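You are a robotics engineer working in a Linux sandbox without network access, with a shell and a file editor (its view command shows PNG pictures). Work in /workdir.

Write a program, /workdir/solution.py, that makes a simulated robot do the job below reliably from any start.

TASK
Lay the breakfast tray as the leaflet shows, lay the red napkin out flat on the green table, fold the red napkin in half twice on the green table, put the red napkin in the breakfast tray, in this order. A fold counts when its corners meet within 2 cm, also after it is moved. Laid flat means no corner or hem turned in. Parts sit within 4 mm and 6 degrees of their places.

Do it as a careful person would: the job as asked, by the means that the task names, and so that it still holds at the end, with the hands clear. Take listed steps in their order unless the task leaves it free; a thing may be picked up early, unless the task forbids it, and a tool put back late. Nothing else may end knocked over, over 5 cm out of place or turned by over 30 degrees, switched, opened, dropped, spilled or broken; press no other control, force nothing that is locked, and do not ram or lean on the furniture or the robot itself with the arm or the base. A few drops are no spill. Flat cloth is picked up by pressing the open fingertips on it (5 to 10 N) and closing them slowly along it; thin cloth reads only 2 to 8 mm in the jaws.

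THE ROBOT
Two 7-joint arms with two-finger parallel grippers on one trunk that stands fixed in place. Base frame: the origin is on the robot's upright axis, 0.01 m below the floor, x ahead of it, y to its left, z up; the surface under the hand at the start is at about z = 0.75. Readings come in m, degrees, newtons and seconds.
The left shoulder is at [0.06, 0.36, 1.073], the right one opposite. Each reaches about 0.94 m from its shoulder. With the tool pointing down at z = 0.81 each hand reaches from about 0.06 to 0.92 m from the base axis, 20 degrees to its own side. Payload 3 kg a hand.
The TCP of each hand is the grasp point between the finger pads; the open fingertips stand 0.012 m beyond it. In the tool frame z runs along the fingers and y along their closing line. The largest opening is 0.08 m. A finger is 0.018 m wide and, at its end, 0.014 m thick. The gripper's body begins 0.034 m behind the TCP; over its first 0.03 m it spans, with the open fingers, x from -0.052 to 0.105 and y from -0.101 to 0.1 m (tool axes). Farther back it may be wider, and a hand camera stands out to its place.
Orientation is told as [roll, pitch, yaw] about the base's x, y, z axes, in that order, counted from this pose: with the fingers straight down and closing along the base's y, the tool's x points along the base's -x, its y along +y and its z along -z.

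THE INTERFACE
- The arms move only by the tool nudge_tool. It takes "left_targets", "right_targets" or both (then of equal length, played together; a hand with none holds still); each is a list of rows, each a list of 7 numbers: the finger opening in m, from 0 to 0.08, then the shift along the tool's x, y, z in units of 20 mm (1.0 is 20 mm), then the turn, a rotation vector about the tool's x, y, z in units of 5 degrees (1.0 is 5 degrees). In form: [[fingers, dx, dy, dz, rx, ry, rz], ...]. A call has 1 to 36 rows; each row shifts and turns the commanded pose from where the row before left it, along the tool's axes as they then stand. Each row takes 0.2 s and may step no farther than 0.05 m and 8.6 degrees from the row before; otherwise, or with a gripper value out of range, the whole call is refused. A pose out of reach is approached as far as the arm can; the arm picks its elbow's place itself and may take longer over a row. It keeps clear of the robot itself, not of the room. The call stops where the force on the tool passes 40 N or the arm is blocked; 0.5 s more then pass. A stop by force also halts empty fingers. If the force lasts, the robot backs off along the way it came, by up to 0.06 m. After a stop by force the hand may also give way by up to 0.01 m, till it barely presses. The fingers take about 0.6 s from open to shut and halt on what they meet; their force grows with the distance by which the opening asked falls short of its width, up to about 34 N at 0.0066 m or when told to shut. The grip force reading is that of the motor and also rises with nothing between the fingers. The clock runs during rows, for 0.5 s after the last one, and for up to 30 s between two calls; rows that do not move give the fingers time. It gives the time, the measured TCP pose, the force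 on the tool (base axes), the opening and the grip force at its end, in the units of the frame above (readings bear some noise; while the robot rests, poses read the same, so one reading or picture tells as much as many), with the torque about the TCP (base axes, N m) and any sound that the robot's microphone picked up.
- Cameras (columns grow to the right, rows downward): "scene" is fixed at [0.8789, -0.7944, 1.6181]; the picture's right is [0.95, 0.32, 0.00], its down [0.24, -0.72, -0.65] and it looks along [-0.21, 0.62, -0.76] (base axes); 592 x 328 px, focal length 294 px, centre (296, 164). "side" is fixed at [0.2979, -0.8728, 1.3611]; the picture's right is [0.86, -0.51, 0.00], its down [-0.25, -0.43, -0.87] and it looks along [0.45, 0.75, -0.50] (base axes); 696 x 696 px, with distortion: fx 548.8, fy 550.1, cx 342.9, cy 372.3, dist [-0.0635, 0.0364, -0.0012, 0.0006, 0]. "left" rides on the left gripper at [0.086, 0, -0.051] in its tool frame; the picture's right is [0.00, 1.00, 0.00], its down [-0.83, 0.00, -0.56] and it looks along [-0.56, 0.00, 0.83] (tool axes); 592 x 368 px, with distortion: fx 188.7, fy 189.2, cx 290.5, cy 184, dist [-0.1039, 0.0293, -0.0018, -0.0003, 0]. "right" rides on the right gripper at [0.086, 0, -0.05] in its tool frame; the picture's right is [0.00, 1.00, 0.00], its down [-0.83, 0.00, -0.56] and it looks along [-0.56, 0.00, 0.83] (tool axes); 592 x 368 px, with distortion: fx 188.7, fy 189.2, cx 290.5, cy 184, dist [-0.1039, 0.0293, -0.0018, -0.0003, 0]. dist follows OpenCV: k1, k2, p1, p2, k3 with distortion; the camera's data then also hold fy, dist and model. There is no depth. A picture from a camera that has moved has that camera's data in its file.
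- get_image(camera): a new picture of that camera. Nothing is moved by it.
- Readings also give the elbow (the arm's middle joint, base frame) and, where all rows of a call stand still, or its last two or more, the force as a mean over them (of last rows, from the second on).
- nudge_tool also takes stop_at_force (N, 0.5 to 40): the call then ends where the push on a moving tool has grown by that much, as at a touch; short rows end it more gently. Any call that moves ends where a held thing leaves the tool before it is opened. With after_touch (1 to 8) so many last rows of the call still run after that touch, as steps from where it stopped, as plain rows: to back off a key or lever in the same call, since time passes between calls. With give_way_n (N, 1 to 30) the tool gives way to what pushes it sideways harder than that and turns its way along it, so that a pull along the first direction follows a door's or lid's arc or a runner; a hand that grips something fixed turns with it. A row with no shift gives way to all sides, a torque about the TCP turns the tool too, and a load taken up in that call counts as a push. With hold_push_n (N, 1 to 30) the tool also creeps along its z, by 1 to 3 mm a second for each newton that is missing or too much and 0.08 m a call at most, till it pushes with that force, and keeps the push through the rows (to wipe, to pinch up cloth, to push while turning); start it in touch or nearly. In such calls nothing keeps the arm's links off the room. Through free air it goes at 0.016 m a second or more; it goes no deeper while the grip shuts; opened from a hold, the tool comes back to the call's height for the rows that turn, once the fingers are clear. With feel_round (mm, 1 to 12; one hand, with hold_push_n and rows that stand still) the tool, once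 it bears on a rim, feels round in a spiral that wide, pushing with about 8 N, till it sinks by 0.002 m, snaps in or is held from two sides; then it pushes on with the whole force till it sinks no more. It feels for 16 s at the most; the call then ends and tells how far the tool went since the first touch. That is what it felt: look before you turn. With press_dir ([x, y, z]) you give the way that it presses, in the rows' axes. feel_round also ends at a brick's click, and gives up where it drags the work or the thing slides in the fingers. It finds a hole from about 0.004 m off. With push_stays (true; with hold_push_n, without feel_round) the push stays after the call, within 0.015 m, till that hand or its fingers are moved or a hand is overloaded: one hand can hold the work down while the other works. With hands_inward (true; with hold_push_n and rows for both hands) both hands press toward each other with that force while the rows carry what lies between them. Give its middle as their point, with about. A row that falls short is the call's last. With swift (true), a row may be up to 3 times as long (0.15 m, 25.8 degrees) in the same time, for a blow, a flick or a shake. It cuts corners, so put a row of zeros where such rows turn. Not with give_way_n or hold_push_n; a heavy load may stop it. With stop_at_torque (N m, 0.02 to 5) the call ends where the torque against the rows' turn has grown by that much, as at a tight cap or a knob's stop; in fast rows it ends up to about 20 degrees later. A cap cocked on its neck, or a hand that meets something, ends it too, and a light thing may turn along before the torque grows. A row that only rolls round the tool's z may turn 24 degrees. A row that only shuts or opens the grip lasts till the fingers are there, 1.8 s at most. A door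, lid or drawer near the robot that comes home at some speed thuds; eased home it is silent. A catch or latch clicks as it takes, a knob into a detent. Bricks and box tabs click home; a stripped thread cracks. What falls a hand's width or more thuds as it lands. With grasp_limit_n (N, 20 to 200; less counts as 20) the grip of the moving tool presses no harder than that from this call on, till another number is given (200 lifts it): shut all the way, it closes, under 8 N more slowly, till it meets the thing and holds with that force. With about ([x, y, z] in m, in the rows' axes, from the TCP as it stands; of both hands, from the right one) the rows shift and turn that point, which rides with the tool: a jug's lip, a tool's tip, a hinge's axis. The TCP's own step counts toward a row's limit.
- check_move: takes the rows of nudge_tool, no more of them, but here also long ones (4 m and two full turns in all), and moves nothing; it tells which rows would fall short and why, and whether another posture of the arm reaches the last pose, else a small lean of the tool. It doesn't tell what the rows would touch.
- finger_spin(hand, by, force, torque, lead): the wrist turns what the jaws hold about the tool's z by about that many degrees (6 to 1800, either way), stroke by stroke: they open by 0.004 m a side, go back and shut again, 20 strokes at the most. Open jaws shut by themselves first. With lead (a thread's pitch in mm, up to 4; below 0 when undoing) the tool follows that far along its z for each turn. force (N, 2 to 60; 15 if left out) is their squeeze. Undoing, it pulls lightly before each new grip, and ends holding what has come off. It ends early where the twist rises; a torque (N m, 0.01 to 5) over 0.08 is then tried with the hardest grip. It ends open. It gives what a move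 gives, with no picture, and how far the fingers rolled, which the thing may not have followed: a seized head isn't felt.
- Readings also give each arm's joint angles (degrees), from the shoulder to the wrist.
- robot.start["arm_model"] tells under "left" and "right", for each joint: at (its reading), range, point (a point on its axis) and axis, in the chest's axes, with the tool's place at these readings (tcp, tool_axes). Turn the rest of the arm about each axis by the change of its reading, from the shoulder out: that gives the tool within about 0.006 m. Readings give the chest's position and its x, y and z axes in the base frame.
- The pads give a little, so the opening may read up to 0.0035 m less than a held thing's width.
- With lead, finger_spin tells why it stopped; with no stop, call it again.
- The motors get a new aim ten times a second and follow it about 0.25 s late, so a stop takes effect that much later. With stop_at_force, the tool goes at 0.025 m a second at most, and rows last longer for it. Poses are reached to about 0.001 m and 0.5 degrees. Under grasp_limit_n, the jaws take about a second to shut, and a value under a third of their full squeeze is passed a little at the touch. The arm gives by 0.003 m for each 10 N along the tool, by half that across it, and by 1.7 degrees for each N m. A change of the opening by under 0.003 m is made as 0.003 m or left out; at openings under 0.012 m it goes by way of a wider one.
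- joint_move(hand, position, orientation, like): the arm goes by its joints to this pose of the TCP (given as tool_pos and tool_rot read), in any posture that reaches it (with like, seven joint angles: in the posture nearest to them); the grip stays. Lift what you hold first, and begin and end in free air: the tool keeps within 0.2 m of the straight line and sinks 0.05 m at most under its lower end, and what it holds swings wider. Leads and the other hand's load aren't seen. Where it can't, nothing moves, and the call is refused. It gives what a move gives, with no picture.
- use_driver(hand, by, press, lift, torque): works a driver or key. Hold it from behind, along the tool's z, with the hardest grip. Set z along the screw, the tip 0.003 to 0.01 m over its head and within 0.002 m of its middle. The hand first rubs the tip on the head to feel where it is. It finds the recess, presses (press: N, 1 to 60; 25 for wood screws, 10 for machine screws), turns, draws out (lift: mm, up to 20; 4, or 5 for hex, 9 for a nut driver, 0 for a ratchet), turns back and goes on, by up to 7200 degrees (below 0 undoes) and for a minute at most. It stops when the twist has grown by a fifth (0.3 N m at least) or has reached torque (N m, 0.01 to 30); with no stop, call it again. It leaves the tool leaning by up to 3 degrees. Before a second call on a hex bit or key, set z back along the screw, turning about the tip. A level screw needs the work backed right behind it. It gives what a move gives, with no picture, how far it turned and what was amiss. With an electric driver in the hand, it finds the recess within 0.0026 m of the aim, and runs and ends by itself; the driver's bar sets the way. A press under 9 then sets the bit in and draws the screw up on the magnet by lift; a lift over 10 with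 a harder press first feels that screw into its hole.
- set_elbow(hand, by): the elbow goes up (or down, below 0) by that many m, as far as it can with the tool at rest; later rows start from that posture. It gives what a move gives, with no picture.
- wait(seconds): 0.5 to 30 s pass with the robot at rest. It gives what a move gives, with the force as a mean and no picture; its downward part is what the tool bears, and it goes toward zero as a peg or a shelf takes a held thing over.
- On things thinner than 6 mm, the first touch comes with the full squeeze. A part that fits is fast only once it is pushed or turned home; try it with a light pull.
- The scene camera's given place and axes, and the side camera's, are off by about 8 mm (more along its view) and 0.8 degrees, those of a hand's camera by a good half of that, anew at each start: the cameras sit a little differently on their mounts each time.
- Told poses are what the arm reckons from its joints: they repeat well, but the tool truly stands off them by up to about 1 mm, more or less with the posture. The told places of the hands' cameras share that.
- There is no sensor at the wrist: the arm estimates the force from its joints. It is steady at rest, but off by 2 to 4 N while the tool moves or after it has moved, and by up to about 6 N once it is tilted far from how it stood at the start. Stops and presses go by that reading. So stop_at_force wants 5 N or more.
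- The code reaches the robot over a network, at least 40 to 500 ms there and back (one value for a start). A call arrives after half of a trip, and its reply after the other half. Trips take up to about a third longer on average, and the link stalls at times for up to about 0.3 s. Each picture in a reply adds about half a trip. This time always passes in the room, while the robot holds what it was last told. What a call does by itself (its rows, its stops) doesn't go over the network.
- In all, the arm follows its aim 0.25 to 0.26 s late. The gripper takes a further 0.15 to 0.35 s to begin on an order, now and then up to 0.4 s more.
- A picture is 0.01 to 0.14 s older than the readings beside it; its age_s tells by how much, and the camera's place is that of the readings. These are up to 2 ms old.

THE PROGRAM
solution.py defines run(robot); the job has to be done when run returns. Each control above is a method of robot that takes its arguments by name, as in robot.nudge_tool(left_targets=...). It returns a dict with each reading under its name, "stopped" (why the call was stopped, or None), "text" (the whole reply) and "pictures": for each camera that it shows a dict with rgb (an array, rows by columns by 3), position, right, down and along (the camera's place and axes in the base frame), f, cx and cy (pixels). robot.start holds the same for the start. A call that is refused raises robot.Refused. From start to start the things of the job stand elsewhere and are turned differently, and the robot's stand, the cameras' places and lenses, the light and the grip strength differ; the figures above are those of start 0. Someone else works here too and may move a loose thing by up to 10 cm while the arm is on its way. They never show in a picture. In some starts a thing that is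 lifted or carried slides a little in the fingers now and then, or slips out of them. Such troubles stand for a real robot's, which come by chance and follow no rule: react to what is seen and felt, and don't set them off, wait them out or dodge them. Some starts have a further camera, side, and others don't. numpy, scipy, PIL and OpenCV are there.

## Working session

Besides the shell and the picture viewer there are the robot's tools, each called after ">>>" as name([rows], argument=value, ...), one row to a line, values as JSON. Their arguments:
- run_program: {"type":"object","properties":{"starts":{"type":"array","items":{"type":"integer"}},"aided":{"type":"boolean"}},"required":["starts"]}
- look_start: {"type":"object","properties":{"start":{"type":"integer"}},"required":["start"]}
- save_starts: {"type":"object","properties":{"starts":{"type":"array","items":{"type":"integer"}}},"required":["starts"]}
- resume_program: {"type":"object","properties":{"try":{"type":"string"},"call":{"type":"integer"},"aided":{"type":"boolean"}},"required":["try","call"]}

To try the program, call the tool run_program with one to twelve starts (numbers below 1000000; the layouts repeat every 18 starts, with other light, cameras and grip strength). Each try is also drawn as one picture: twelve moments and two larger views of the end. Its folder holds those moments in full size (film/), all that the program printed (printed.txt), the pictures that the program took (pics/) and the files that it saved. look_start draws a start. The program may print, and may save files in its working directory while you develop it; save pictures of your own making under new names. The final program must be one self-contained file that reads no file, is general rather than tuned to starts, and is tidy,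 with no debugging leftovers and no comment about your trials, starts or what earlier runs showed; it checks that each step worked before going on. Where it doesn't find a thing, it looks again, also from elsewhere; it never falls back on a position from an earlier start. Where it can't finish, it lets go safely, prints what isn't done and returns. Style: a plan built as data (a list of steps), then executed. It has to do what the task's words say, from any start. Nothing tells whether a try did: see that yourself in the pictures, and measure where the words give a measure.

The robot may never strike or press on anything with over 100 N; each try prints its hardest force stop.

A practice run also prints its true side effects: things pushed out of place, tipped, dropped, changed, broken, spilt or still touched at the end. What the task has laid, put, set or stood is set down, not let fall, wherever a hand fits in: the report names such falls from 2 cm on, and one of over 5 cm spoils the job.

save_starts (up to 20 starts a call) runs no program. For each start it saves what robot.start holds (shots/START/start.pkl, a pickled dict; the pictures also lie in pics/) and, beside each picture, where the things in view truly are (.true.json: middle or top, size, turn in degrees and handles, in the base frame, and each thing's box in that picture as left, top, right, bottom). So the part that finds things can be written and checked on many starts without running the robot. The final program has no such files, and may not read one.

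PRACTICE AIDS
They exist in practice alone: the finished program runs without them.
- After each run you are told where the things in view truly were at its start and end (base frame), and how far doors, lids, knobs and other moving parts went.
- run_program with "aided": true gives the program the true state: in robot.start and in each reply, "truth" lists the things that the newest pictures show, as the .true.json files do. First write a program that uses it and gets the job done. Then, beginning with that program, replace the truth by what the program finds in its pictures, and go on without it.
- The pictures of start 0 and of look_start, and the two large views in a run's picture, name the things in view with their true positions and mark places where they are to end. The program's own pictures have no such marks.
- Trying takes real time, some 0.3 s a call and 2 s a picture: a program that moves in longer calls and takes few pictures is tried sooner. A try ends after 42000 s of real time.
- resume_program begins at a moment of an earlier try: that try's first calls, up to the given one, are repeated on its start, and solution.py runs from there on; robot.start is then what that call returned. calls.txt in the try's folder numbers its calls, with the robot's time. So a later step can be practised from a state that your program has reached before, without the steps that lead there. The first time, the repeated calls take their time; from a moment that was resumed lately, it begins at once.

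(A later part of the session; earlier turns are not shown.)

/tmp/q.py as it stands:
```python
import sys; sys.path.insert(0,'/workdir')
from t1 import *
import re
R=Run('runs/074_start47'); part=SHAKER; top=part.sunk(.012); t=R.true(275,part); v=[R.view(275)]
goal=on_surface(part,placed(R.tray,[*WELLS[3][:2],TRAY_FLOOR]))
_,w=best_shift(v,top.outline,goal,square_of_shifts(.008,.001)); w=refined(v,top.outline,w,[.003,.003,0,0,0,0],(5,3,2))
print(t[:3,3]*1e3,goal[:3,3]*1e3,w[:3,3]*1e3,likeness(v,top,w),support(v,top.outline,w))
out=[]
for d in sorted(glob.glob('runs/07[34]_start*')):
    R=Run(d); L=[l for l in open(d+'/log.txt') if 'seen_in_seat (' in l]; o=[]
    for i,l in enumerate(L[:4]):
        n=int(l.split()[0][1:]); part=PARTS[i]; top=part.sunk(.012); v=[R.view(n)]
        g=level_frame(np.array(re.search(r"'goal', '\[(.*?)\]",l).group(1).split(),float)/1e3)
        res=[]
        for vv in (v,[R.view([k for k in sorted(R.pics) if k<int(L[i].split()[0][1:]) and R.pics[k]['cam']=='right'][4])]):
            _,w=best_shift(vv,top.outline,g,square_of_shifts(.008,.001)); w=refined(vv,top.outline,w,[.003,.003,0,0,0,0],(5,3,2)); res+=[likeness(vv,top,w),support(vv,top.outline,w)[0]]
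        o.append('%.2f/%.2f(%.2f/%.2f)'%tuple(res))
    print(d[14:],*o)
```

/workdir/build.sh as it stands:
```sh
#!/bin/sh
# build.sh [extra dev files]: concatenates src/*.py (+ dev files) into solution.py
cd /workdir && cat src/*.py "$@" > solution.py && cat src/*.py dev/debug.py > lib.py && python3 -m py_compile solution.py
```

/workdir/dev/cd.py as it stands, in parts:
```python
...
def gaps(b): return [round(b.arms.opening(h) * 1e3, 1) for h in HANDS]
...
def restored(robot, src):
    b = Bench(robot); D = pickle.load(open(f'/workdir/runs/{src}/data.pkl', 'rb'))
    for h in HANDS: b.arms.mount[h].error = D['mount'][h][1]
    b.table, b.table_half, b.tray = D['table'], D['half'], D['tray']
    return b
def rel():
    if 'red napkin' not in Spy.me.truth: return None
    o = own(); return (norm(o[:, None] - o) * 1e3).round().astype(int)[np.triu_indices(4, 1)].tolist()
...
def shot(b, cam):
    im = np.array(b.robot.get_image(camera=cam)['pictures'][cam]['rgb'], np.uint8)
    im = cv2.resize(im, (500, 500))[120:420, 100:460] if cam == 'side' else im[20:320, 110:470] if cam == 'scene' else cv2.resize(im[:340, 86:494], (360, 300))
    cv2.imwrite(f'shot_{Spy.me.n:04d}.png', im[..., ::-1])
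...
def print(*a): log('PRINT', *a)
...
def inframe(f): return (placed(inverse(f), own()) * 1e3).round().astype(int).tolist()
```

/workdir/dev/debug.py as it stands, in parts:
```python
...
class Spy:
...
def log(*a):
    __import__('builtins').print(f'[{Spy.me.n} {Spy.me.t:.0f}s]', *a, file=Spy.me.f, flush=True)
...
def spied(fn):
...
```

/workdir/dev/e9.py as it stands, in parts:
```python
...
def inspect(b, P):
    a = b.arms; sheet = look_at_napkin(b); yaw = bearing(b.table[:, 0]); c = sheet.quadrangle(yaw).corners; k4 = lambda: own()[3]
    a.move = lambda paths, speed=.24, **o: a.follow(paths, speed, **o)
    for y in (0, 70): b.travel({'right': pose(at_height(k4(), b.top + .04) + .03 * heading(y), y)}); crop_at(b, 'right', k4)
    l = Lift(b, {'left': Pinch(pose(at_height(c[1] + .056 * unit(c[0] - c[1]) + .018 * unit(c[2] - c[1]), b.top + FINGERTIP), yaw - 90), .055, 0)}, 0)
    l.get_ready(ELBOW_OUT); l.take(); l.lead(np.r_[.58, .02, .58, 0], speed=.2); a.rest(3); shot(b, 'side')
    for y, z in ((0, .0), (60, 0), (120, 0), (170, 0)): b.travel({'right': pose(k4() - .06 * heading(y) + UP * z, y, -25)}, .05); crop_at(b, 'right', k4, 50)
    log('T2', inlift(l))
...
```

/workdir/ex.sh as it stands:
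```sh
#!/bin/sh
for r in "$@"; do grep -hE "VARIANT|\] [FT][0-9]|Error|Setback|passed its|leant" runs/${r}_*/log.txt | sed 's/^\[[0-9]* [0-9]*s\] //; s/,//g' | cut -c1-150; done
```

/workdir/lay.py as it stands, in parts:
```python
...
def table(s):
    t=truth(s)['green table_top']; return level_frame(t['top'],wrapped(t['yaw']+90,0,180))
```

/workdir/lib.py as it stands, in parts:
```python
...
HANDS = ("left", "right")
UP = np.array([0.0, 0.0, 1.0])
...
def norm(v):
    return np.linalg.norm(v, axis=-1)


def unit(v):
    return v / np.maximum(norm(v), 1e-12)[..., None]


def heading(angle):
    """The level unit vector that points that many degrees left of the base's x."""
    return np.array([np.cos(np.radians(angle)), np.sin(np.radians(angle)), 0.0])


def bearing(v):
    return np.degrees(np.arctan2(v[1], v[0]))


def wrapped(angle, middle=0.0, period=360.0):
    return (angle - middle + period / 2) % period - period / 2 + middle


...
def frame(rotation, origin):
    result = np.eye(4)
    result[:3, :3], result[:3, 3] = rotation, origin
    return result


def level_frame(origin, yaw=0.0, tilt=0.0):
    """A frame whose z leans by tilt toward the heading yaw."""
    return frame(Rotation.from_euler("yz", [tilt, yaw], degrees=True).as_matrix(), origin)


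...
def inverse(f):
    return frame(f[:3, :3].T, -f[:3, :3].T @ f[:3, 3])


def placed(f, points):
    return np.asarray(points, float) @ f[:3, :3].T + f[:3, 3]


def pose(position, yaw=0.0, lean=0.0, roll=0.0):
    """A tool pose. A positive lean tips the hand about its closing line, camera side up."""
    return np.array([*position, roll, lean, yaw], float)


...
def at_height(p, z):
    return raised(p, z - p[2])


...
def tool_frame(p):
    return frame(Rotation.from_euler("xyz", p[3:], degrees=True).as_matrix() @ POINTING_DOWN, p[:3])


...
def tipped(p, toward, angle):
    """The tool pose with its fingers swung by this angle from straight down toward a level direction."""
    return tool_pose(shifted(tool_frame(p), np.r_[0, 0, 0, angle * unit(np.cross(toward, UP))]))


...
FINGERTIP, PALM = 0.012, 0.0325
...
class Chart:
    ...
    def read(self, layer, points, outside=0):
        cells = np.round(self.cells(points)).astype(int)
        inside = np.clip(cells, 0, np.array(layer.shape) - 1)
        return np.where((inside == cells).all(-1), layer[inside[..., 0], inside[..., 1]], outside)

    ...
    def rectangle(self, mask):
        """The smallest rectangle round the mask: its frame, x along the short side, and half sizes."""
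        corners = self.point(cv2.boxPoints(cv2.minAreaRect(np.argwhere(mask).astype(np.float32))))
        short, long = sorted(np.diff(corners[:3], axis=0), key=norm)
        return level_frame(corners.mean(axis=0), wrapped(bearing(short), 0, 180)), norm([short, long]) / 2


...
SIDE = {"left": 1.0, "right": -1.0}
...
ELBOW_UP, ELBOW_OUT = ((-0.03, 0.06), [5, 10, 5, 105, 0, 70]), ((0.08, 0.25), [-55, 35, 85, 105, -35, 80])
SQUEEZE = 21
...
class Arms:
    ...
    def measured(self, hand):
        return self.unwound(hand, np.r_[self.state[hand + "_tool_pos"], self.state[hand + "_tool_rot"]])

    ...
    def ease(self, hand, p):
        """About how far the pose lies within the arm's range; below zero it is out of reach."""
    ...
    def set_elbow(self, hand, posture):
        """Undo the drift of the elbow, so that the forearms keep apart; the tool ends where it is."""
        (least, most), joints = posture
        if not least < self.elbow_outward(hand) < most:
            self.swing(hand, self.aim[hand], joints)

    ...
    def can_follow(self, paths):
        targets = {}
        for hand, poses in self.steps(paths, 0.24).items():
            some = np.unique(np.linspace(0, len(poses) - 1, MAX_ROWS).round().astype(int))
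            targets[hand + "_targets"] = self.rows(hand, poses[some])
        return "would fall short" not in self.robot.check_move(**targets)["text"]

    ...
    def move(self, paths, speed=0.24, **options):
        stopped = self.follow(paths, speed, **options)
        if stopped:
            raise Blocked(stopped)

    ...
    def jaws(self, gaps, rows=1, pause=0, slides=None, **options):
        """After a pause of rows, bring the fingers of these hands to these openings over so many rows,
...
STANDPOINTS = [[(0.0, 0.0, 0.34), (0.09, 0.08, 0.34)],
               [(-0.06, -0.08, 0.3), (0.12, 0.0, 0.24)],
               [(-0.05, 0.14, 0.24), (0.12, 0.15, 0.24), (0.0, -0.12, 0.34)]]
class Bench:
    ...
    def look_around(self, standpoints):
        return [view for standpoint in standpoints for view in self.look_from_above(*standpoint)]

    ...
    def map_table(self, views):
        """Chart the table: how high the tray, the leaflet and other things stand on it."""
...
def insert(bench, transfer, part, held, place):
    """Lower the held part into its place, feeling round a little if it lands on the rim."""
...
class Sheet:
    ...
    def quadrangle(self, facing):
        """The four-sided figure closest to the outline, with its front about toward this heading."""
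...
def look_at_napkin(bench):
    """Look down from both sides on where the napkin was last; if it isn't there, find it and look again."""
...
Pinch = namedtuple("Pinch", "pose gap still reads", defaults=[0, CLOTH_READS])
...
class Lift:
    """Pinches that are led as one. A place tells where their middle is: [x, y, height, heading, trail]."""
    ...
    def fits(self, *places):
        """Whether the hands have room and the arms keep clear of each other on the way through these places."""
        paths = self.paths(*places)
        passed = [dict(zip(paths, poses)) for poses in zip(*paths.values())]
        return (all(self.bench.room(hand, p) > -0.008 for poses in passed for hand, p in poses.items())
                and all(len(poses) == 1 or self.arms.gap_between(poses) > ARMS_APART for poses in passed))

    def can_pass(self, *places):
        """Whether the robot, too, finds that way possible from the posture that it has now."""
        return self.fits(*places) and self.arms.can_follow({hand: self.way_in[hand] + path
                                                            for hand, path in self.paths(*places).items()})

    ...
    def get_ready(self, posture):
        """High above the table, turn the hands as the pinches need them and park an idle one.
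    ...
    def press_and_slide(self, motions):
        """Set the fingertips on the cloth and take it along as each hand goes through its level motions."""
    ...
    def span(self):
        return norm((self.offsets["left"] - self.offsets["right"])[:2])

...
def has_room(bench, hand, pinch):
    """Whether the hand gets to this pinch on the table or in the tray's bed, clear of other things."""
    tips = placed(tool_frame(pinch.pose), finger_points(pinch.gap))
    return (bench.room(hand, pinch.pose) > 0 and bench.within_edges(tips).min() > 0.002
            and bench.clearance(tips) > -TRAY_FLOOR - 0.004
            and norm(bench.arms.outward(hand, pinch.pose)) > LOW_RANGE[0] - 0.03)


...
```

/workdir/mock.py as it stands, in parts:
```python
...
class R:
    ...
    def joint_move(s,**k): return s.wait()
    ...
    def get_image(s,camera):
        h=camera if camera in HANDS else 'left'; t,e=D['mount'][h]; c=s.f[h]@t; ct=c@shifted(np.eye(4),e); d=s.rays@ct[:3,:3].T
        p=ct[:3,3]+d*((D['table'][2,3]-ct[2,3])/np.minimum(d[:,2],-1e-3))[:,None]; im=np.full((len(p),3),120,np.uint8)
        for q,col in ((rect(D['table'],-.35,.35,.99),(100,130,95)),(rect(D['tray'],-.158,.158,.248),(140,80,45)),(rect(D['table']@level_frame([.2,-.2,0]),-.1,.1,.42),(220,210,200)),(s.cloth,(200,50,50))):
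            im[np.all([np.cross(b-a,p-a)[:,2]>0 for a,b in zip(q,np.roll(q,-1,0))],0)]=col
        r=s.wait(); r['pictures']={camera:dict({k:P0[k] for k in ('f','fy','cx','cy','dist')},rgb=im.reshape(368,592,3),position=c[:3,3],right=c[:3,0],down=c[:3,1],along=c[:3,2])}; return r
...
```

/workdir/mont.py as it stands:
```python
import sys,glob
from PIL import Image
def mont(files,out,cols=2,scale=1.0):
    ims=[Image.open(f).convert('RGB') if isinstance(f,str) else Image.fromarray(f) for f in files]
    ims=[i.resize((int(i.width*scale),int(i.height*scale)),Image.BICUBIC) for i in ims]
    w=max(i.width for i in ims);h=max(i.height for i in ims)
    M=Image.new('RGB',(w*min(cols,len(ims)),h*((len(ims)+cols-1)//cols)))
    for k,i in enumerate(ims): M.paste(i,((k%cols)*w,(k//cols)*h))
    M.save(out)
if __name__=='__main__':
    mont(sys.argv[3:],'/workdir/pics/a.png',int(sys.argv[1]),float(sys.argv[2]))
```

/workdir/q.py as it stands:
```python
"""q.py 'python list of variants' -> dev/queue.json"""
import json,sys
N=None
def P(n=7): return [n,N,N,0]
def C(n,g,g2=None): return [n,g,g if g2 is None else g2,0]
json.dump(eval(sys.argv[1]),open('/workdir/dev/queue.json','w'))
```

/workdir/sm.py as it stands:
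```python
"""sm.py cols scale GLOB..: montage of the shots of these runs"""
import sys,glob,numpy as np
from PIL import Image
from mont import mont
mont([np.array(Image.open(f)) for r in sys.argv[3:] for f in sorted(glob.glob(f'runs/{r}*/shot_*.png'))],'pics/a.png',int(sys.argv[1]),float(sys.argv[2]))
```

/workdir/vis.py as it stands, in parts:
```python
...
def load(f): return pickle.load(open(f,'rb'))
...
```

View /workdir/pics/a.png

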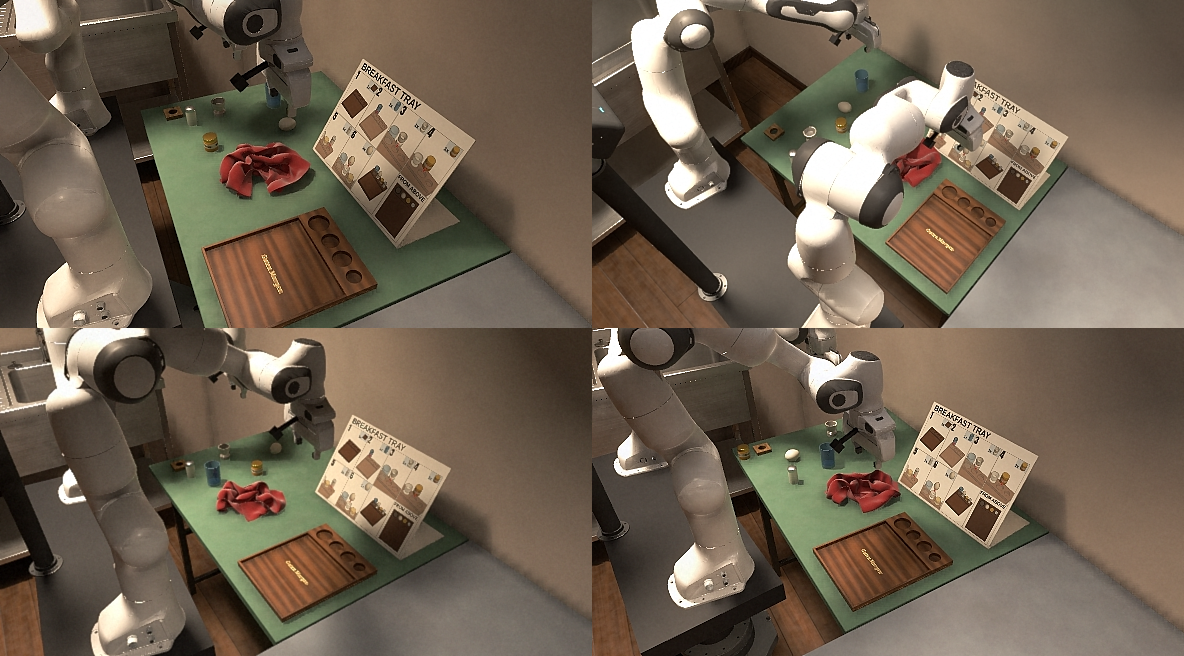

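```bash
cd /workdir
cat > dev/x.py <<'E'
import json
def variant():
    q = json.load(open('/workdir/dev/queue.json')); json.dump(q[1:], open('/workdir/dev/queue.json', 'w')); log('VARIANT', q[0]); return q[0]
def zoom(b, cam='right', box=np.s_[90:340, 140:440]):
    im = np.array(b.robot.get_image(camera=cam)['pictures'][cam]['rgb'], np.float32)[box]
    im = 255 * np.clip(im / np.percentile(im, 99), 0, 1) ** .7
    cv2.imwrite(f'shot_{Spy.me.n:04d}.png', cv2.resize(im, (360, 300), interpolation=cv2.INTER_CUBIC).clip(0, 255).astype(np.uint8)[..., ::-1])
def joints(b): return [np.round(b.arms.state[h + '_joint angles']).astype(int).tolist() for h in HANDS]
E
cat > dev/e18.py <<'E'
def slide_on_table(bench, sheet, motion):
    turn = bearing(motion[:, 0])
    for askew in (0, -15, 15, -30, 30, -45, 45):
        presses = {}
        for hand, side in SIDE.items():
            outward = side * heading(90 - turn / 2 + askew)
            for distance in np.arange(0.06, 0.15, 0.01):
                press = Pinch(pose(sheet.middle + distance * outward + FINGERTIP * UP, bearing(-outward)), 0.02, 0)
                if sheet.chart.read(sheet.depth, press.pose[:3]) > 0.028 and has_room(bench, hand, press):
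                    presses[hand] = press
        if len(presses) < 2:
            continue
        hands = Lift(bench, presses, 0)
        start = hands.place
        goal = np.r_[placed(motion, start[:3]), turn, 0]
        if hands.span() > 0.19 and hands.fits(start, goal):
            hands.get_ready(ELBOW_OUT)
            if hands.can_pass(start, goal):
                motions = [level_frame(place[:3], place[3]) @ level_frame(-start[:3]) for place in np.linspace(start, goal, 8)[1:]]
                log('T0 slide', askew, round(turn), hands.span())
                hands.press_and_slide(dict.fromkeys(HANDS, motions))
                return True
    return False
def strip_frame(b, sheet):
    f, half = sheet.chart.rectangle(sheet.mask)
    q = sheet.quadrangle(wrapped(bearing(f[:, 0]) + 90, 0, 180)); c = q.corners
    return level_frame(at_height((c[1] + c[2]) / 2, b.top), bearing(c[0] + c[3] - c[1] - c[2])), q
def run(robot):
    P = variant(); b = restored(robot, P.get('src', '034_start7')); a = b.arms
    b.room = lambda h, p: a.ease(h, p) + .02
    b.map_table(b.look_around(STANDPOINTS[0]))
    sheet = look_at_napkin(b); f, q = strip_frame(b, sheet)
    y0 = np.clip(-b.table[1, 3], -.05, .2)
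    E = b.table @ level_frame([-b.table_half[0], y0, 0])
    log('T1', inframe(f), rel(), E[:3, 3])
    slide_on_table(b, sheet, E @ level_frame([-P['over'], 0, 0]) @ inverse(f))
    sheet = look_at_napkin(b); f, q = strip_frame(b, sheet)
    log('T1', inframe(E), rel(), (placed(inverse(E), q.corners) * 1e3).round().tolist(), joints(b))
    shot(b, 'scene'); shot(b, 'left'); shot(b, 'right')
run = spied(run)
E
./build.sh dev/debug.py dev/cd.py dev/x.py dev/e18.py; python3 q.py "[dict(over=.024)]"; ls runs | grep -E "^0(34|65)_start7"; tail -3 runs/065_start7/calls.txt; grep -n "restored(" dev/e10.py
```

```text
034_start7
065_start7
402 784.5 s nudge_tool
403 784.6 s get_image
404 784.8 s get_image
79:    P = variant(); b = restored(robot, P.get('src', '034_start7'))
```

>>> resume_program(try="065_start7", call=348, aided=true)

```text
start 7: the program ran to its end; ended at 730 s after 37 calls; force stops 1, the hardest at 40 N; side effects: none; picture: runs/121_start7/film.png
truly, at the start (base frame, m): blue juice glass middle [0.682, 0.247, 0.79], turned -34.0 degrees; white egg cup middle [0.599, 0.129, 0.775], turned 44.0 degrees; small honey jar middle [0.743, 0.006, 0.772], turned -94.0 degrees; salt shaker middle [0.455, 0.145, 0.781], turned -88.0 degrees; white egg middle [0.517, 0.248, 0.768], turned 46.0 degrees; red napkin middle [0.606, -0.141, 0.769], its own corners [[0.62, -0.041, 0.756], [0.515, -0.115, 0.753], [0.532, -0.257, 0.749], [0.705, -0.144, 0.749]], 31% lying open; green table top [0.658, -0.129, 0.749], turned -88.0 degrees; breakfast tray top [0.488, -0.461, 0.755], turned -88.0 degrees; egg rest middle [0.391, 0.27, 0.756], turned -88.0 degrees; breakfast tray middle [0.522, -0.46, 0.758], turned -88.0 degrees
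truly, at the end (base frame, m): blue juice glass middle [0.638, -0.375, 0.796], turned -35.0 degrees; white egg cup middle [0.641, -0.434, 0.781], turned -61.0 degrees; small honey jar middle [0.644, -0.491, 0.778], turned -49.0 degrees; salt shaker middle [0.646, -0.544, 0.787], turned -43.0 degrees; white egg middle [0.641, -0.434, 0.819], turned -148.0 degrees; red napkin middle [0.467, -0.011, 0.749], its own corners [[0.296, -0.104, 0.737], [0.656, -0.086, 0.749], [0.658, -0.09, 0.75], [0.29, -0.105, 0.739]], 51% lying open; green table top [0.658, -0.129, 0.749], turned -88.0 degrees; breakfast tray top [0.488, -0.462, 0.755], turned -88.0 degrees; egg rest middle [0.391, 0.27, 0.756], turned -88.0 degrees; breakfast tray middle [0.522, -0.46, 0.758], turned -88.0 degrees
```

```bash
cd /workdir; sed -i 's/cut -c1-150/cut -c1-260/' ex.sh; ./ex.sh 121; python3 sm.py 3 1 121; tail -2 runs/121*/calls.txt
```

```text
VARIANT {'over': 0.024}
T1 [[7 -93 0] [372 -89 0] [374 -93 1] [3 -93 0]] [365 367 4 4 369 371] [ 0.3025 -0.0135  0.7486]
T0 slide -30 -45 0.21999999999999995
T1 [[-10 -90 -12] [350 -86 0] [352 -90 1] [-16 -91 -10]] [361 363 6 5 367 368] [[351.0 94.0 2.0] [-17.0 90.0 2.0] [-22.0 -92.0 2.0] [353.0 -89.0 2.0]] [[-72 62 118 130 -51 91 -22] [-71 65 117 128 -54 94 -27]]
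384 730.1 s get_image
385 730.3 s get_image
```

View /workdir/pics/a.png

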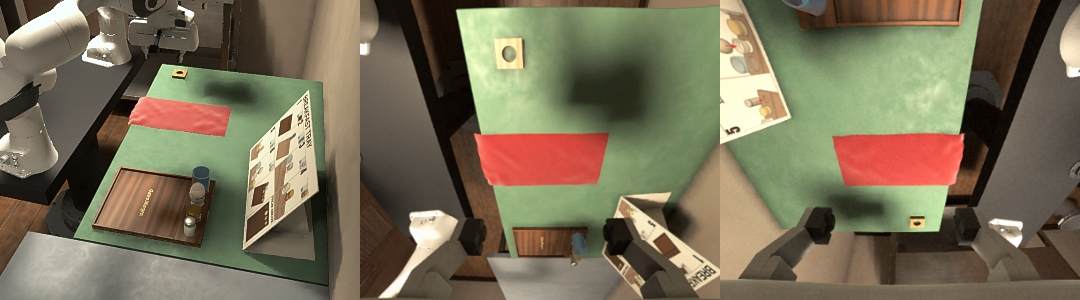

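```bash
cd /workdir && cat > dev/e19.py <<'E'
def slanted(hand, point, ahead, psi, rho, t=0.0, mid=None):
    s, c = SIDE[hand], np.cos(np.pi * t)
    inward = rho * np.sin(np.radians(psi)); inward += (1 - c * c) * ((mid if mid is not None else inward) - inward)
    tilt = rho * np.cos(np.radians(psi)) * c * heading(ahead) + inward * heading(ahead - 90 * s)
    return tipped(pose(point, ahead - s * (90 + psi * c)), tilt, norm(tilt))
def by_lower_tip(p, gap):
    f = tool_frame(p); low = -np.sign(f[2, 1])
    return np.r_[p[:3] - f[:3, :3] @ [0, low * gap / 2, FINGERTIP], p[3:]]
def run(robot):
    P = variant(); b = restored(robot, P.get('src', '034_start7')); a = b.arms
    y0 = np.clip(-b.table[1, 3], -.05, .2); E = b.table @ level_frame([-b.table_half[0], y0, 0]); ahead = bearing(E[:, 0])
    psi, rho, g = P['psi'], P['rho'], P.get('gap', .06); W = P.get('W', .091); far = P.get('far', .351)
    def note(tag, cams=('right',)):
        for c in cams: zoom(b, c) if c in HANDS else shot(b, c)
        log('T1', tag, inframe(E), gaps(b), joints(b) if P.get('j') else '')
    def tip(h, fwd, z, gap=g):
        pt = placed(E, [-.003 - .007 * np.sin(np.radians(psi)), SIDE[h] * (W - P.get('lat', .016)), z]) + fwd * heading(ahead - SIDE[h] * psi)
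        return by_lower_tip(slanted(h, pt, ahead, psi, rho), gap)
    a.gap.update(dict.fromkeys(HANDS, g))
    a.move({h: [pose([.45, SIDE[h] * .2, b.top + .25], ahead - SIDE[h] * (90 + psi))] for h in HANDS})
    for h in HANDS: a.set_elbow(h, ELBOW_OUT if P.get('out', 1) else ELBOW_UP)
    way = {h: [tip(h, -.03, .06), tip(h, -.03, -.025)] for h in HANDS}
    log('T0 can', a.can_follow({h: way[h] + [tip(h, 0, -.025), tip(h, 0, .01)] for h in HANDS}))
    a.move(way, .15)
    a.move({h: [tip(h, 0, -.025)] for h in HANDS}, .03); note('under')
    a.move({h: [tip(h, 0, .004)] for h in HANDS}, .03); note('up')
    adv = P.get('adv', .008); zg = P.get('zg', .012)
    a.move({h: [tip(h, adv, zg)] for h in HANDS}, .03); note('adv')
    low = {h: -np.sign(tool_frame(a.aim[h])[2, 1]) for h in HANDS}
    a.jaws(dict.fromkeys(HANDS, 0.0), 12, 0, {h: low[h] * g / 2 for h in HANDS}, grasp_limit_n=SQUEEZE); note('shut', HANDS)
    start = {h: placed(inverse(E), placed(tool_frame(a.aim[h]), [0, 0, FINGERTIP])) for h in HANDS}
    D, zend, rend = P.get('D', .026), P.get('zend', .013), P.get('rend', 25)
    def arc(h, t):
        x0, x1 = start[h][0], far - D; k = P.get('round', .5)
        u = k * (1 - np.cos(np.pi * t)) / 2 + (1 - k) * t; v = k * np.sin(np.pi * t) + (1 - k) * (1 - abs(2 * t - 1))
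        base = zg + (zend - zg) * t
        pt = placed(E, [x0 + (x1 - x0) * u, start[h][1] - SIDE[h] * P.get('slack', .002) * np.sin(np.pi * t), base + (P.get('apex', .15) - base) * v])
        return by_lower_tip(slanted(h, pt, ahead, psi, rho + (rend - rho) * t, t, P.get('mid')), 0)
    ts = np.linspace(0, 1, 17)
    log('T0 can', a.can_follow({h: [arc(h, t) for t in ts[1:]] for h in HANDS}))
    a.move({h: [arc(h, t) for t in ts[1:9]] for h in HANDS}, .08); note('apex', ('right', 'scene'))
    a.move({h: [arc(h, t) for t in ts[9:]] for h in HANDS}, .08); note('down', ('right', 'scene'))
    g2 = .03
    a.jaws(dict.fromkeys(HANDS, g2), 5, 0, {h: low[h] * g2 / 2 for h in HANDS}); note('open')
    a.move({h: [a.aim[h] + np.r_[.035 * heading(ahead + SIDE[h] * psi), 0, 0, 0]] for h in HANDS}, .04); note('off', HANDS)
    a.move({h: [pose(a.aim[h][:3] + [-.08, SIDE[h] * .05, .2], -SIDE[h] * 90)] for h in HANDS}, .2); shot(b, 'right')
    log('T2', inframe(E), rel())
run = spied(run)
E
./build.sh dev/debug.py dev/cd.py dev/x.py dev/e19.py; python3 q.py "[dict(psi=30,rho=42,j=1)]"; grep -c "passed" runs/121*/log.txt
```

```text
0
```

>>> resume_program(try="121_start7", call=385, aided=true)

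```text
start 7: the program ran to its end; ended at 754 s after 19 calls; force stops 0; side effects: red napkin is still touched; picture: runs/122_start7/film.png
truly, at the start (base frame, m): blue juice glass middle [0.682, 0.247, 0.79], turned -34.0 degrees; white egg cup middle [0.599, 0.129, 0.775], turned 44.0 degrees; small honey jar middle [0.743, 0.006, 0.772], turned -94.0 degrees; salt shaker middle [0.455, 0.145, 0.781], turned -88.0 degrees; white egg middle [0.517, 0.248, 0.768], turned 46.0 degrees; red napkin middle [0.606, -0.141, 0.769], its own corners [[0.62, -0.041, 0.756], [0.515, -0.115, 0.753], [0.532, -0.257, 0.749], [0.705, -0.144, 0.749]], 31% lying open; green table top [0.658, -0.129, 0.749], turned -88.0 degrees; breakfast tray top [0.488, -0.461, 0.755], turned -88.0 degrees; egg rest middle [0.391, 0.27, 0.756], turned -88.0 degrees; breakfast tray middle [0.522, -0.46, 0.758], turned -88.0 degrees
truly, at the end (base frame, m): blue juice glass middle [0.638, -0.375, 0.796], turned -35.0 degrees; white egg cup middle [0.641, -0.434, 0.781], turned -61.0 degrees; small honey jar middle [0.644, -0.491, 0.778], turned -49.0 degrees; salt shaker middle [0.646, -0.544, 0.787], turned -43.0 degrees; white egg middle [0.641, -0.434, 0.819], turned -148.0 degrees; red napkin middle [0.485, -0.01, 0.774], its own corners [[0.392, -0.094, 0.874], [0.656, -0.086, 0.749], [0.658, -0.09, 0.75], [0.39, -0.096, 0.882]], 40% lying open; green table top [0.658, -0.129, 0.749], turned -88.0 degrees; breakfast tray top [0.488, -0.462, 0.755], turned -88.0 degrees; egg rest middle [0.391, 0.27, 0.756], turned -88.0 degrees; breakfast tray middle [0.522, -0.46, 0.758], turned -88.0 degrees
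'apex', ('right', 'scene'))
    ~~~~~~^^^^^^^^^^^^^^^^^^^^^^^^^^^^^^^^^^^^^^^^^^^^^^^^^^^^^^^
  File "solution.py", line 784, in move
    raise Blocked(stopped)
<run_path>.Blocked: the arm fell short
```

```bash
cd /workdir; sed -i 's/|leant/|leant|CANNOT/' ex.sh; ./ex.sh 122; python3 sm.py 4 1 122
```

```text
VARIANT {'psi': 30 'rho': 42 'j': 1}
T0 can True
T1 under [[-10 -90 -12] [350 -86 0] [352 -90 1] [-16 -91 -10]] [60.5 60.5] [[-82 -29 145 148 -155 27 107] [-16 37 52 158 -156 50 53]]
T1 up [[-11 -88 16] [350 -86 0] [352 -90 1] [-15 -89 19]] [60.5 60.5] [[-79 -22 139 151 -153 24 101] [-20 30 58 160 -152 45 54]]
T1 adv [[0 -82 28] [350 -86 0] [352 -90 1] [-5 -80 33]] [60.5 60.5] [[-79 -22 138 150 -153 23 100] [-21 28 59 159 -151 43 54]]
T1 shut [[-4 -86 25] [350 -86 0] [352 -90 1] [-9 -88 32]] [14.3 2.4] [[-78 -24 141 152 -153 27 104] [-19 32 56 161 -154 49 55]]
CANNOT left hand would fall short: row 8 14 15 16 17 18 19 20 21 22 23 24 25 26 (row 8: joint 3 5 at its end (1 is at the shoulder); short by 0.015 m and 4.0 degrees; another posture of the arm reaches the last pose)
T0 can False
```

View /workdir/pics/a.png

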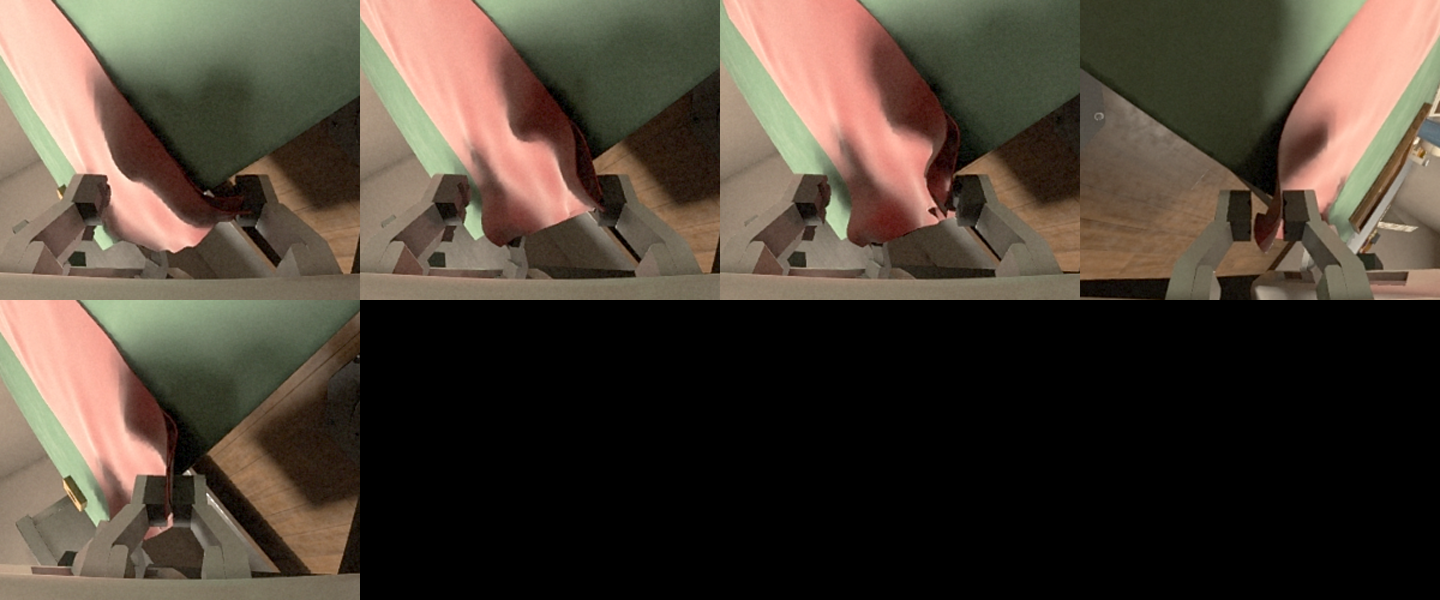

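```bash
cd /workdir
cat > ik.py <<'E'
import pickle,numpy as np
from lib import *
M=pickle.load(open('arm_model.pkl','rb'))['left']
AT=np.array(M['at']); R=np.array(M['range']); PT=np.array(M['point'])+[0,0,1.073]; AX=unit(np.array(M['axis']))
T0=frame(np.array(M['tool_axes']).T,np.array(M['tcp'])+[0,0,1.073])
def rot(ax,a):
    K=np.array([[0,-ax[2],ax[1]],[ax[2],0,-ax[0]],[-ax[1],ax[0],0]]); a=a[:,None,None]
    return np.eye(3)+np.sin(a)*K+(1-np.cos(a))*K@K
def fk(Q):
    n=len(Q); F=np.tile(np.eye(4),(n,1,1)); P=[];A=[]
    for i in range(7):
        P.append(F[:,:3,:3]@PT[i]+F[:,:3,3]); A.append(F[:,:3,:3]@AX[i])
        r=rot(AX[i],np.radians(Q[:,i]-AT[i])); G=np.tile(np.eye(4),(n,1,1)); G[:,:3,:3]=r; G[:,:3,3]=PT[i]-r@PT[i]; F=F@G
    return F@T0,np.stack(P,1),np.stack(A,1)
def solve(Q,T,it=30,lam=.02):
    Q=Q.copy()
    for _ in range(it):
        F,P,A=fk(Q); e=np.c_[T[:3,3]-F[:,:3,3],.3*Rotation.from_matrix(T[:3,:3]@F[:,:3,:3].transpose(0,2,1)).as_rotvec()]
        J=np.concatenate([np.cross(A,F[:,None,:3,3]-P),.3*A],2).transpose(0,2,1)
        for k in range(2):
            d=(J.transpose(0,2,1)@np.linalg.solve(J@J.transpose(0,2,1)+lam**2*np.eye(6),e[...,None]))[...,0]
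            stuck=((Q<=R[:,0]+.01)&(d<0))|((Q>=R[:,1]-.01)&(d>0)); J=J*~stuck[:,None,:]
        d*=np.minimum(1,.4/(abs(d).max(1,keepdims=True)+1e-9)); Q=np.clip(Q+np.degrees(d),R[:,0],R[:,1])
    return Q,norm(e)
def margin(Q): return np.minimum(Q-R[:,0],R[:,1]-Q).min(1)
def family(T,n=300,seed=0):
    Q=np.random.default_rng(seed).uniform(R[:,0],R[:,1],(n,7)); Q[:,3]=140; Q[:,0]*=.6
    Q,e=solve(Q,T,60); return Q[e<1e-3]
def follow(Q,poses):
    m=margin(Q); err=np.zeros(len(Q)); inner=np.ones(len(Q)); low=np.ones(len(Q))*9; jump=np.zeros(len(Q))
    for p in poses:
        Q2,e=solve(Q,tool_frame(p),6); jump=np.maximum(jump,abs(Q2-Q).max(1)); Q=Q2; m=np.minimum(m,margin(Q)); err=np.maximum(err,e); _,P,_=fk(Q)
        inner=np.minimum(inner,P[:,2:6,1].min(1)); low=np.minimum(low,P[:,2:6,2].min(1))
    return Q,m,err,inner,low,jump
def slanted(hand, point, ahead, psi, rho, t=0.0, mid=None):
    s, c = SIDE[hand], np.cos(np.pi * t)
    inward = rho * np.sin(np.radians(psi)); inward += (1 - c * c) * ((mid if mid is not None else inward) - inward)
    tilt = rho * np.cos(np.radians(psi)) * c * heading(ahead) + inward * heading(ahead - 90 * s)
    return tipped(pose(point, ahead - s * (90 + psi * c)), tilt, norm(tilt))
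def path(x,y,psi,rho,ahead=0,rend=25):
    return [slanted('left',np.array([x,y,.76+.14*np.sin(np.pi*t)])+.34*(.5*t+.25*(1-np.cos(np.pi*t)))*heading(ahead),ahead,psi,rho+(rend-rho)*t,t) for t in np.linspace(0,1,31)]
E
cat > /tmp/k1.py <<'E'
import sys; sys.path.insert(0,'/workdir')
from ik import *
for x,psi,rho in ((.29,0,45),(.29,30,45),(.35,0,50),(.35,30,50),(.42,0,50),(.24,50,42)):
    ps=path(x,.075,psi,rho); Q=family(tool_frame(ps[0])); Qe,m,err,inner,low,jump=follow(Q,ps); _,P,_=fk(Q)
    print(x,psi,rho,len(Q))
    seen=[]
    for i in np.argsort(Q[:,4]):
        if low[i]<.85 or inner[i]<.0 or any(abs(Q[i]-s).max()<35 for s in seen): continue
        seen.append(Q[i]); print('  ',Q[i].round().astype(int),'elbow',P[i,3].round(2),'m',int(m[i]),'err',round(err[i]*1e3),'in',round(inner[i],2),'jump',int(jump[i]),Qe[i].round().astype(int))
E
OMP_NUM_THREADS=1 python3 /tmp/k1.py
```

```text
0.29 0 45 202
   [ 139  -99 -122  163 -163  114   26] elbow [0.34 0.51 0.98] m 0 err 0 in 0.15 jump 5 [157 -99 -94  76 -78  99 -36]
   [ -41   99   58  163 -163  114   27] elbow [0.34 0.51 0.98] m 0 err 0 in 0.15 jump 5 [-23  99  86  76 -78  99 -36]
   [ -18   58   65  159 -129   88   58] elbow [0.35 0.38 1.21] m 13 err 0 in 0.12 jump 5 [-20  85  71  77 -60  88 -39]
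   [ 131   49  -60  146 -119    4  113] elbow [-0.06  0.11  1.25] m 0 err 183 in 0.03 jump 27 [  21   55    1   86 -164  -33  101]
   [ -50  -47  120  147 -117    6  110] elbow [-0.05  0.11  1.26] m 0 err 274 in 0.03 jump 27 [-146  -53  164   92 -146  -33   87]
   [-164  -27 -138  155 -116   58   74] elbow [0.24 0.25 1.33] m 0 err 42 in 0.07 jump 16 [-164  -54 -164   81    2   68  -67]
   [  28   23   31  155 -115   53   77] elbow [0.21 0.23 1.33] m 17 err 0 in 0.09 jump 16 [ 10  56  18  81  -6  69 -63]
   [  66   20   -4  154 -112   41   83] elbow [0.14 0.19 1.34] m 18 err 0 in 0.09 jump 16 [ 32  55 -11  80  20  71 -77]
   [-101  -21  164  153 -111   37   85] elbow [0.12 0.18 1.34] m 0 err 0 in 0.08 jump 16 [-142  -56  161   80   27   72  -80]
   [-31 -85 109 155 -66 -33  78] elbow [-0.17  0.13  1.07] m 0 err 274 in 0.03 jump 27 [-146  -53  164   92 -146  -33   87]
   [145  72 -67 159 -50 -23  58] elbow [-0.15  0.12  1.14] m 0 err 183 in 0.03 jump 27 [  21   55    1   86 -164  -33  101]
   [-36 -67 116 162 -35 -20  43] elbow [-0.14  0.12  1.16] m 10 err 0 in 0.08 jump 17 [-131  -61  145   78   41   78  -87]
   [-40 -60 127 164   2 -19  10] elbow [-0.13  0.12  1.19] m 7 err 0 in 0.08 jump 11 [-131  -61  145   78   41   78  -87]
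   [133  55 -40 162  36 -20 -20] elbow [-0.1   0.11  1.21] m 8 err 0 in 0.08 jump 9 [ 50  62 -37  78  43  79 -87]
   [-52 -52 145 159  49 -23 -33] elbow [-0.08  0.1   1.21] m 10 err 0 in 0.08 jump 8 [-128  -63  140   78   45   80  -88]
   [111  47 -20 155  66 -33 -55] elbow [-0.01  0.08  1.23] m 0 err 0 in 0.07 jump 14 [ 56  66 -46  78  51  83 -90]
   [ -5 -95 132 153 111  34 -63] elbow [-0.24  0.27  0.99] m 4 err 0 in 0.04 jump 5 [-113  -86  106   76   79  100  -97]
0.29 30 45 135
   [ -43   70   58  165 -164   73   22] elbow [0.34 0.52 1.14] m 0 err 0 in 0.19 jump 6 [-29  87  72  86 -60  76 -11]
   [ 137  -70 -122  165 -164   73   22] elbow [0.34 0.52 1.14] m 0 err 0 in 0.19 jump 6 [ 151  -87 -108   86  -60   76  -11]
   [ -64  -32  133  154 -159   30  119] elbow [0.02 0.14 1.31] m 0 err 301 in 0.08 jump 52 [-164  -53  164   86 -157  -33  119]
   [ 114   31  -46  154 -159   31  118] elbow [0.03 0.14 1.31] m 0 err 152 in 0.09 jump 20 [   6   58   15   84 -164  -33  119]
   [-104  -20  163  157 -153   39   94] elbow [0.13 0.19 1.34] m 0 err 301 in 0.1 jump 52 [-164  -53  164   86 -157  -33  119]
   [  73   20  -14  157 -152   39   93] elbow [0.13 0.19 1.34] m 0 err 152 in 0.11 jump 19 [   6   58   15   84 -164  -33  119]
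   [ -12   35   53  161 -152   57   58] elbow [0.29 0.34 1.3 ] m 11 err 4 in 0.16 jump 40 [-17  65  49  89 -29  61 -24]
   [-142  -19 -164  158 -151   44   81] elbow [0.19 0.23 1.35] m 0 err 200 in 0.07 jump 5 [-164  -58 -164   86 -164  -33  119]
   [  34   20   19  158 -151   45   80] elbow [0.19 0.24 1.34] m 0 err 152 in 0.12 jump 7 [   6   58   15   84 -164  -33  119]
   [  -2  -97  136  156  153   37 -115] elbow [-0.24  0.29  0.98] m 0 err 0 in 0.03 jump 5 [-109  -93   98   85  100  106  -74]
   [ 164   82  -50  154  160   29 -141] elbow [-0.23  0.21  1.06] m 0 err 0 in 0.07 jump 6 [ 66  76 -64  85  80  90 -74]
   [ -21  -77  128  153  164   27 -151] elbow [-0.22  0.19  1.09] m 0 err 0 in 0.09 jump 7 [-117  -71  122   85   74   86  -73]
0.35 0 50 206
   [ -42   93   59  159 -164  107   26] elbow [0.34 0.52 1.01] m 0 err 0 in 0.14 jump 6 [ -9  99  90  51 -80 103 -47]
   [ 138  -93 -121  159 -164  107   26] elbow [0.34 0.52 1.01] m 0 err 16 in 0.14 jump 6 [164 -99 -91  61 -80 101 -43]
   [ 161  -55 -119  155 -135   86   56] elbow [0.35 0.39 1.22] m 0 err 16 in 0.12 jump 15 [164 -99 -91  61 -80 101 -43]
   [ -19   54   61  155 -135   85   56] elbow [0.35 0.38 1.22] m 12 err 0 in 0.12 jump 6 [ -7  86  66  52 -55  92 -50]
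   [ -59  -51  122  142 -125   10  115] elbow [-0.02  0.09  1.24] m 0 err 289 in 0.04 jump 16 [-148  -57  164   84 -146  -33   86]
   [ 120   48  -57  143 -123   12  111] elbow [-0.01  0.09  1.25] m 0 err 211 in 0.04 jump 16 [  20   58    0   79 -164  -33  100]
   [-164  -29 -144  151 -123   60   73] elbow [0.25 0.26 1.32] m 0 err 43 in 0.07 jump 17 [-164  -68 -164   55    0   81  -67]
   [  21   27   32  151 -122   58   75] elbow [0.24 0.25 1.32] m 22 err 0 in 0.1 jump 15 [  6  71  29  55 -18  82 -61]
   [  57   23   -1  149 -119   46   82] elbow [0.17 0.19 1.33] m 23 err 0 in 0.09 jump 18 [ 20  67   3  55   7  81 -70]
   [-107  -25  164  149 -118   40   85] elbow [0.14 0.17 1.33] m 0 err 0 in 0.08 jump 19 [-150  -68  164   55   24   83  -77]
   [-38 -90 111 153 -53 -33  66] elbow [-0.14  0.1   1.04] m 0 err 289 in 0.04 jump 25 [-148  -57  164   84 -146  -33   86]
   [140  86 -68 154 -48 -30  59] elbow [-0.14  0.1   1.06] m 0 err 211 in 0.04 jump 25 [  20   58    0   79 -164  -33  100]
   [-44 -75 119 158 -21 -24  31] elbow [-0.12  0.09  1.12] m 1 err 0 in 0.08 jump 15 [-149  -69  162   55   25   83  -77]
   [133  69 -54 159  -1 -24  11] elbow [-0.1   0.09  1.14] m 9 err 0 in 0.08 jump 12 [ 33  69 -21  54  29  84 -79]
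   [-51 -65 131 159  15 -24  -3] elbow [-0.09  0.08  1.16] m 8 err 0 in 0.08 jump 10 [-145  -70  155   54   32   85  -80]
   [123  61 -41 157  35 -26 -23] elbow [-0.06  0.07  1.17] m 6 err 0 in 0.07 jump 7 [ 37  71 -30  54  37  86 -81]
0.35 30 50 127
   [ 104   33  -43  151 -164   37  117] elbow [0.06 0.13 1.3 ] m 0 err 180 in 0.09 jump 16 [   7   61   14   77 -164  -33  119]
   [ -31   50   56  157 -164   61   41] elbow [0.33 0.44 1.24] m 0 err 0 in 0.17 jump 20 [-12  74  50  69 -32  71 -27]
   [ -77  -33  137  151 -164   37  117] elbow [0.06 0.13 1.3 ] m 0 err 326 in 0.09 jump 70 [-164  -57  164   78 -159  -33  119]
   [ 149  -50 -124  157 -164   61   41] elbow [0.33 0.44 1.24] m 0 err 0 in 0.17 jump 20 [ 164  -81 -119   68  -44   76  -23]
   [-112  -23  164  153 -161   43   95] elbow [0.16 0.19 1.33] m 0 err 326 in 0.1 jump 70 [-164  -57  164   78 -159  -33  119]
   [  66   23  -15  153 -160   43   95] elbow [0.16 0.19 1.33] m 0 err 180 in 0.12 jump 15 [   7   61   14   77 -164  -33  119]
   [  12   25   30  155 -160   50   73] elbow [0.25 0.28 1.33] m 0 err 180 in 0.13 jump 11 [   7   61   14   77 -164  -33  119]
   [-164  -24 -153  155 -160   50   75] elbow [0.24 0.27 1.33] m 0 err 230 in 0.07 jump 15 [-164  -61 -164   79 -164  -33  119]
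0.42 0 50 204
   [ 134  -94 -118  152 -164   98   19] elbow [0.33 0.54 1.01] m 0 err 80 in 0.14 jump 10 [164 -99 -83  51 -90 102 -46]
   [ -46   94   62  152 -164   98   19] elbow [0.33 0.54 1.01] m 0 err 44 in 0.12 jump 18 [  1  98  93  31 -83 103 -57]
   [ 155  -56 -120  148 -139   78   48] elbow [0.35 0.41 1.21] m 0 err 80 in 0.13 jump 10 [164 -99 -83  51 -90 102 -46]
   [ -23   54   59  148 -138   77   50] elbow [0.35 0.4  1.22] m 13 err 43 in 0.12 jump 19 [  9  82  34  33 -25  91 -64]
   [ -73  -50  126  134 -135   12  116] elbow [0.04 0.08 1.24] m 0 err 368 in 0.04 jump 27 [-145  -59  164   77 -164  -33  106]
   [ 101   44  -50  136 -130   17  106] elbow [0.07 0.09 1.26] m 0 err 244 in 0.04 jump 21 [  19   62   -1   70 -164  -33  100]
   [-164  -29 -152  144 -128   53   70] elbow [0.26 0.26 1.31] m 0 err 78 in 0.07 jump 16 [-164  -78 -164   37   -7   88  -68]
   [  17   29   27  144 -128   53   70] elbow [0.26 0.26 1.31] m 20 err 42 in 0.11 jump 19 [ 14  78  17  36  -9  89 -67]
   [  53   27   -6  142 -125   41   80] elbow [0.2  0.19 1.32] m 21 err 41 in 0.09 jump 19 [ 17  77   9  36  -1  89 -69]
   [-115  -28  163  141 -125   36   83] elbow [0.18 0.17 1.32] m 0 err 43 in 0.08 jump 21 [-154  -78  164   35   23   90  -75]
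   [-54 -86 113 149 -35 -33  41] elbow [-0.06  0.06  1.06] m 0 err 43 in 0.05 jump 28 [-154  -78  164   35   23   90  -75]
   [126  86 -67 149 -35 -33  41] elbow [-0.06  0.06  1.06] m 0 err 41 in 0.05 jump 28 [ 18  77   5  36   3  89 -70]
   [-62 -70 125 152   0 -29   2] elbow [-0.03  0.05  1.13] m 0 err 43 in 0.05 jump 19 [-154  -78  164   35   23   90  -75]
   [112  64 -47 152  18 -30 -18] elbow [-0.    0.05  1.16] m 3 err 42 in 0.05 jump 19 [ 20  77   0  36   9  89 -72]
   [-75 -59 141 149  34 -33 -36] elbow [0.03 0.05 1.18] m 0 err 44 in 0.05 jump 19 [-155  -78  164   35   23   90  -75]
0.24 50 42 0
```

```bash
cd /workdir && cat > /tmp/e.py <<'E'
import sys; sys.path.insert(0,'/workdir'); from ed import *
import inspect; print(inspect.getsource(sub)); print(inspect.getsource(fn))
s=open('dev/e19.py').read()
a=s.index("    a.move({h: [pose([.45"); b=s.index("    low = {h:")
s=s[:a]+'''    a.move({h: [pose([E[0, 3] + .1, SIDE[h] * .15, b.top + .15], ahead - SIDE[h] * (90 + psi))] for h in HANDS})
    for h in HANDS:
        p = tip(h, -.03, .1) + [0, SIDE[h] * .02, 0, 0, 0, 0]
        a.state = robot.joint_move(hand=h, position=p[:3].tolist(), orientation=p[3:].tolist(), like=[0, 40, 50, 156, -125, 70, 65]); a.aim[h] = a.measured(h)
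    dz = P.get('dz', -.025); zg = P.get('zg', .004); bk = P.get('bk', .006)
    way = {h: [tip(h, -.03, .04), tip(h, -.03, dz)] for h in HANDS}
    log('T0 can', a.can_follow({h: way[h] + [tip(h, 0, dz), tip(h, 0, .01)] for h in HANDS}))
    a.move(way, .15)
    a.move({h: [tip(h, 0, dz)] for h in HANDS}, .03); note('under', HANDS)
    a.move({h: [tip(h, -bk, dz + .012), tip(h, -bk + P.get('adv', .002), zg)] for h in HANDS}, .03); note('up', HANDS)
'''+s[b:]
open('dev/e19.py','w').write(s)
E
python3 /tmp/e.py; ./build.sh dev/debug.py dev/cd.py dev/x.py dev/e19.py; python3 q.py "[dict(psi=10,rho=45,j=1,rend=20)]"
```

```text
def sub(f,a,b):
    s=open(f).read(); assert s.count(a)==1,(f,a,s.count(a)); open(f,'w').write(s.replace(a,b))

def fn(f,name,new):
    """replace the def/class `name` (top-level, or method if name starts with '.') with new text"""
    import ast
    s=open(f).read(); L=s.split('\n'); t=ast.parse(s)
    nodes=[n for n in (ast.walk(t) if name[0]=='.' else t.body) if getattr(n,'name',None)==name.lstrip('.') and isinstance(n,(ast.FunctionDef,ast.ClassDef)) and (n.col_offset>0)==(name[0]=='.')]
    assert len(nodes)==1,(name,len(nodes)); n=nodes[0]
    if new.strip(): L[n.lineno-1:n.end_lineno]=new.strip('\n').split('\n')
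    else:
        e=n.end_lineno
        while e<len(L) and not L[e].strip(): e+=1
        L[n.lineno-1:e]=[]
    open(f,'w').write('\n'.join(L))
```

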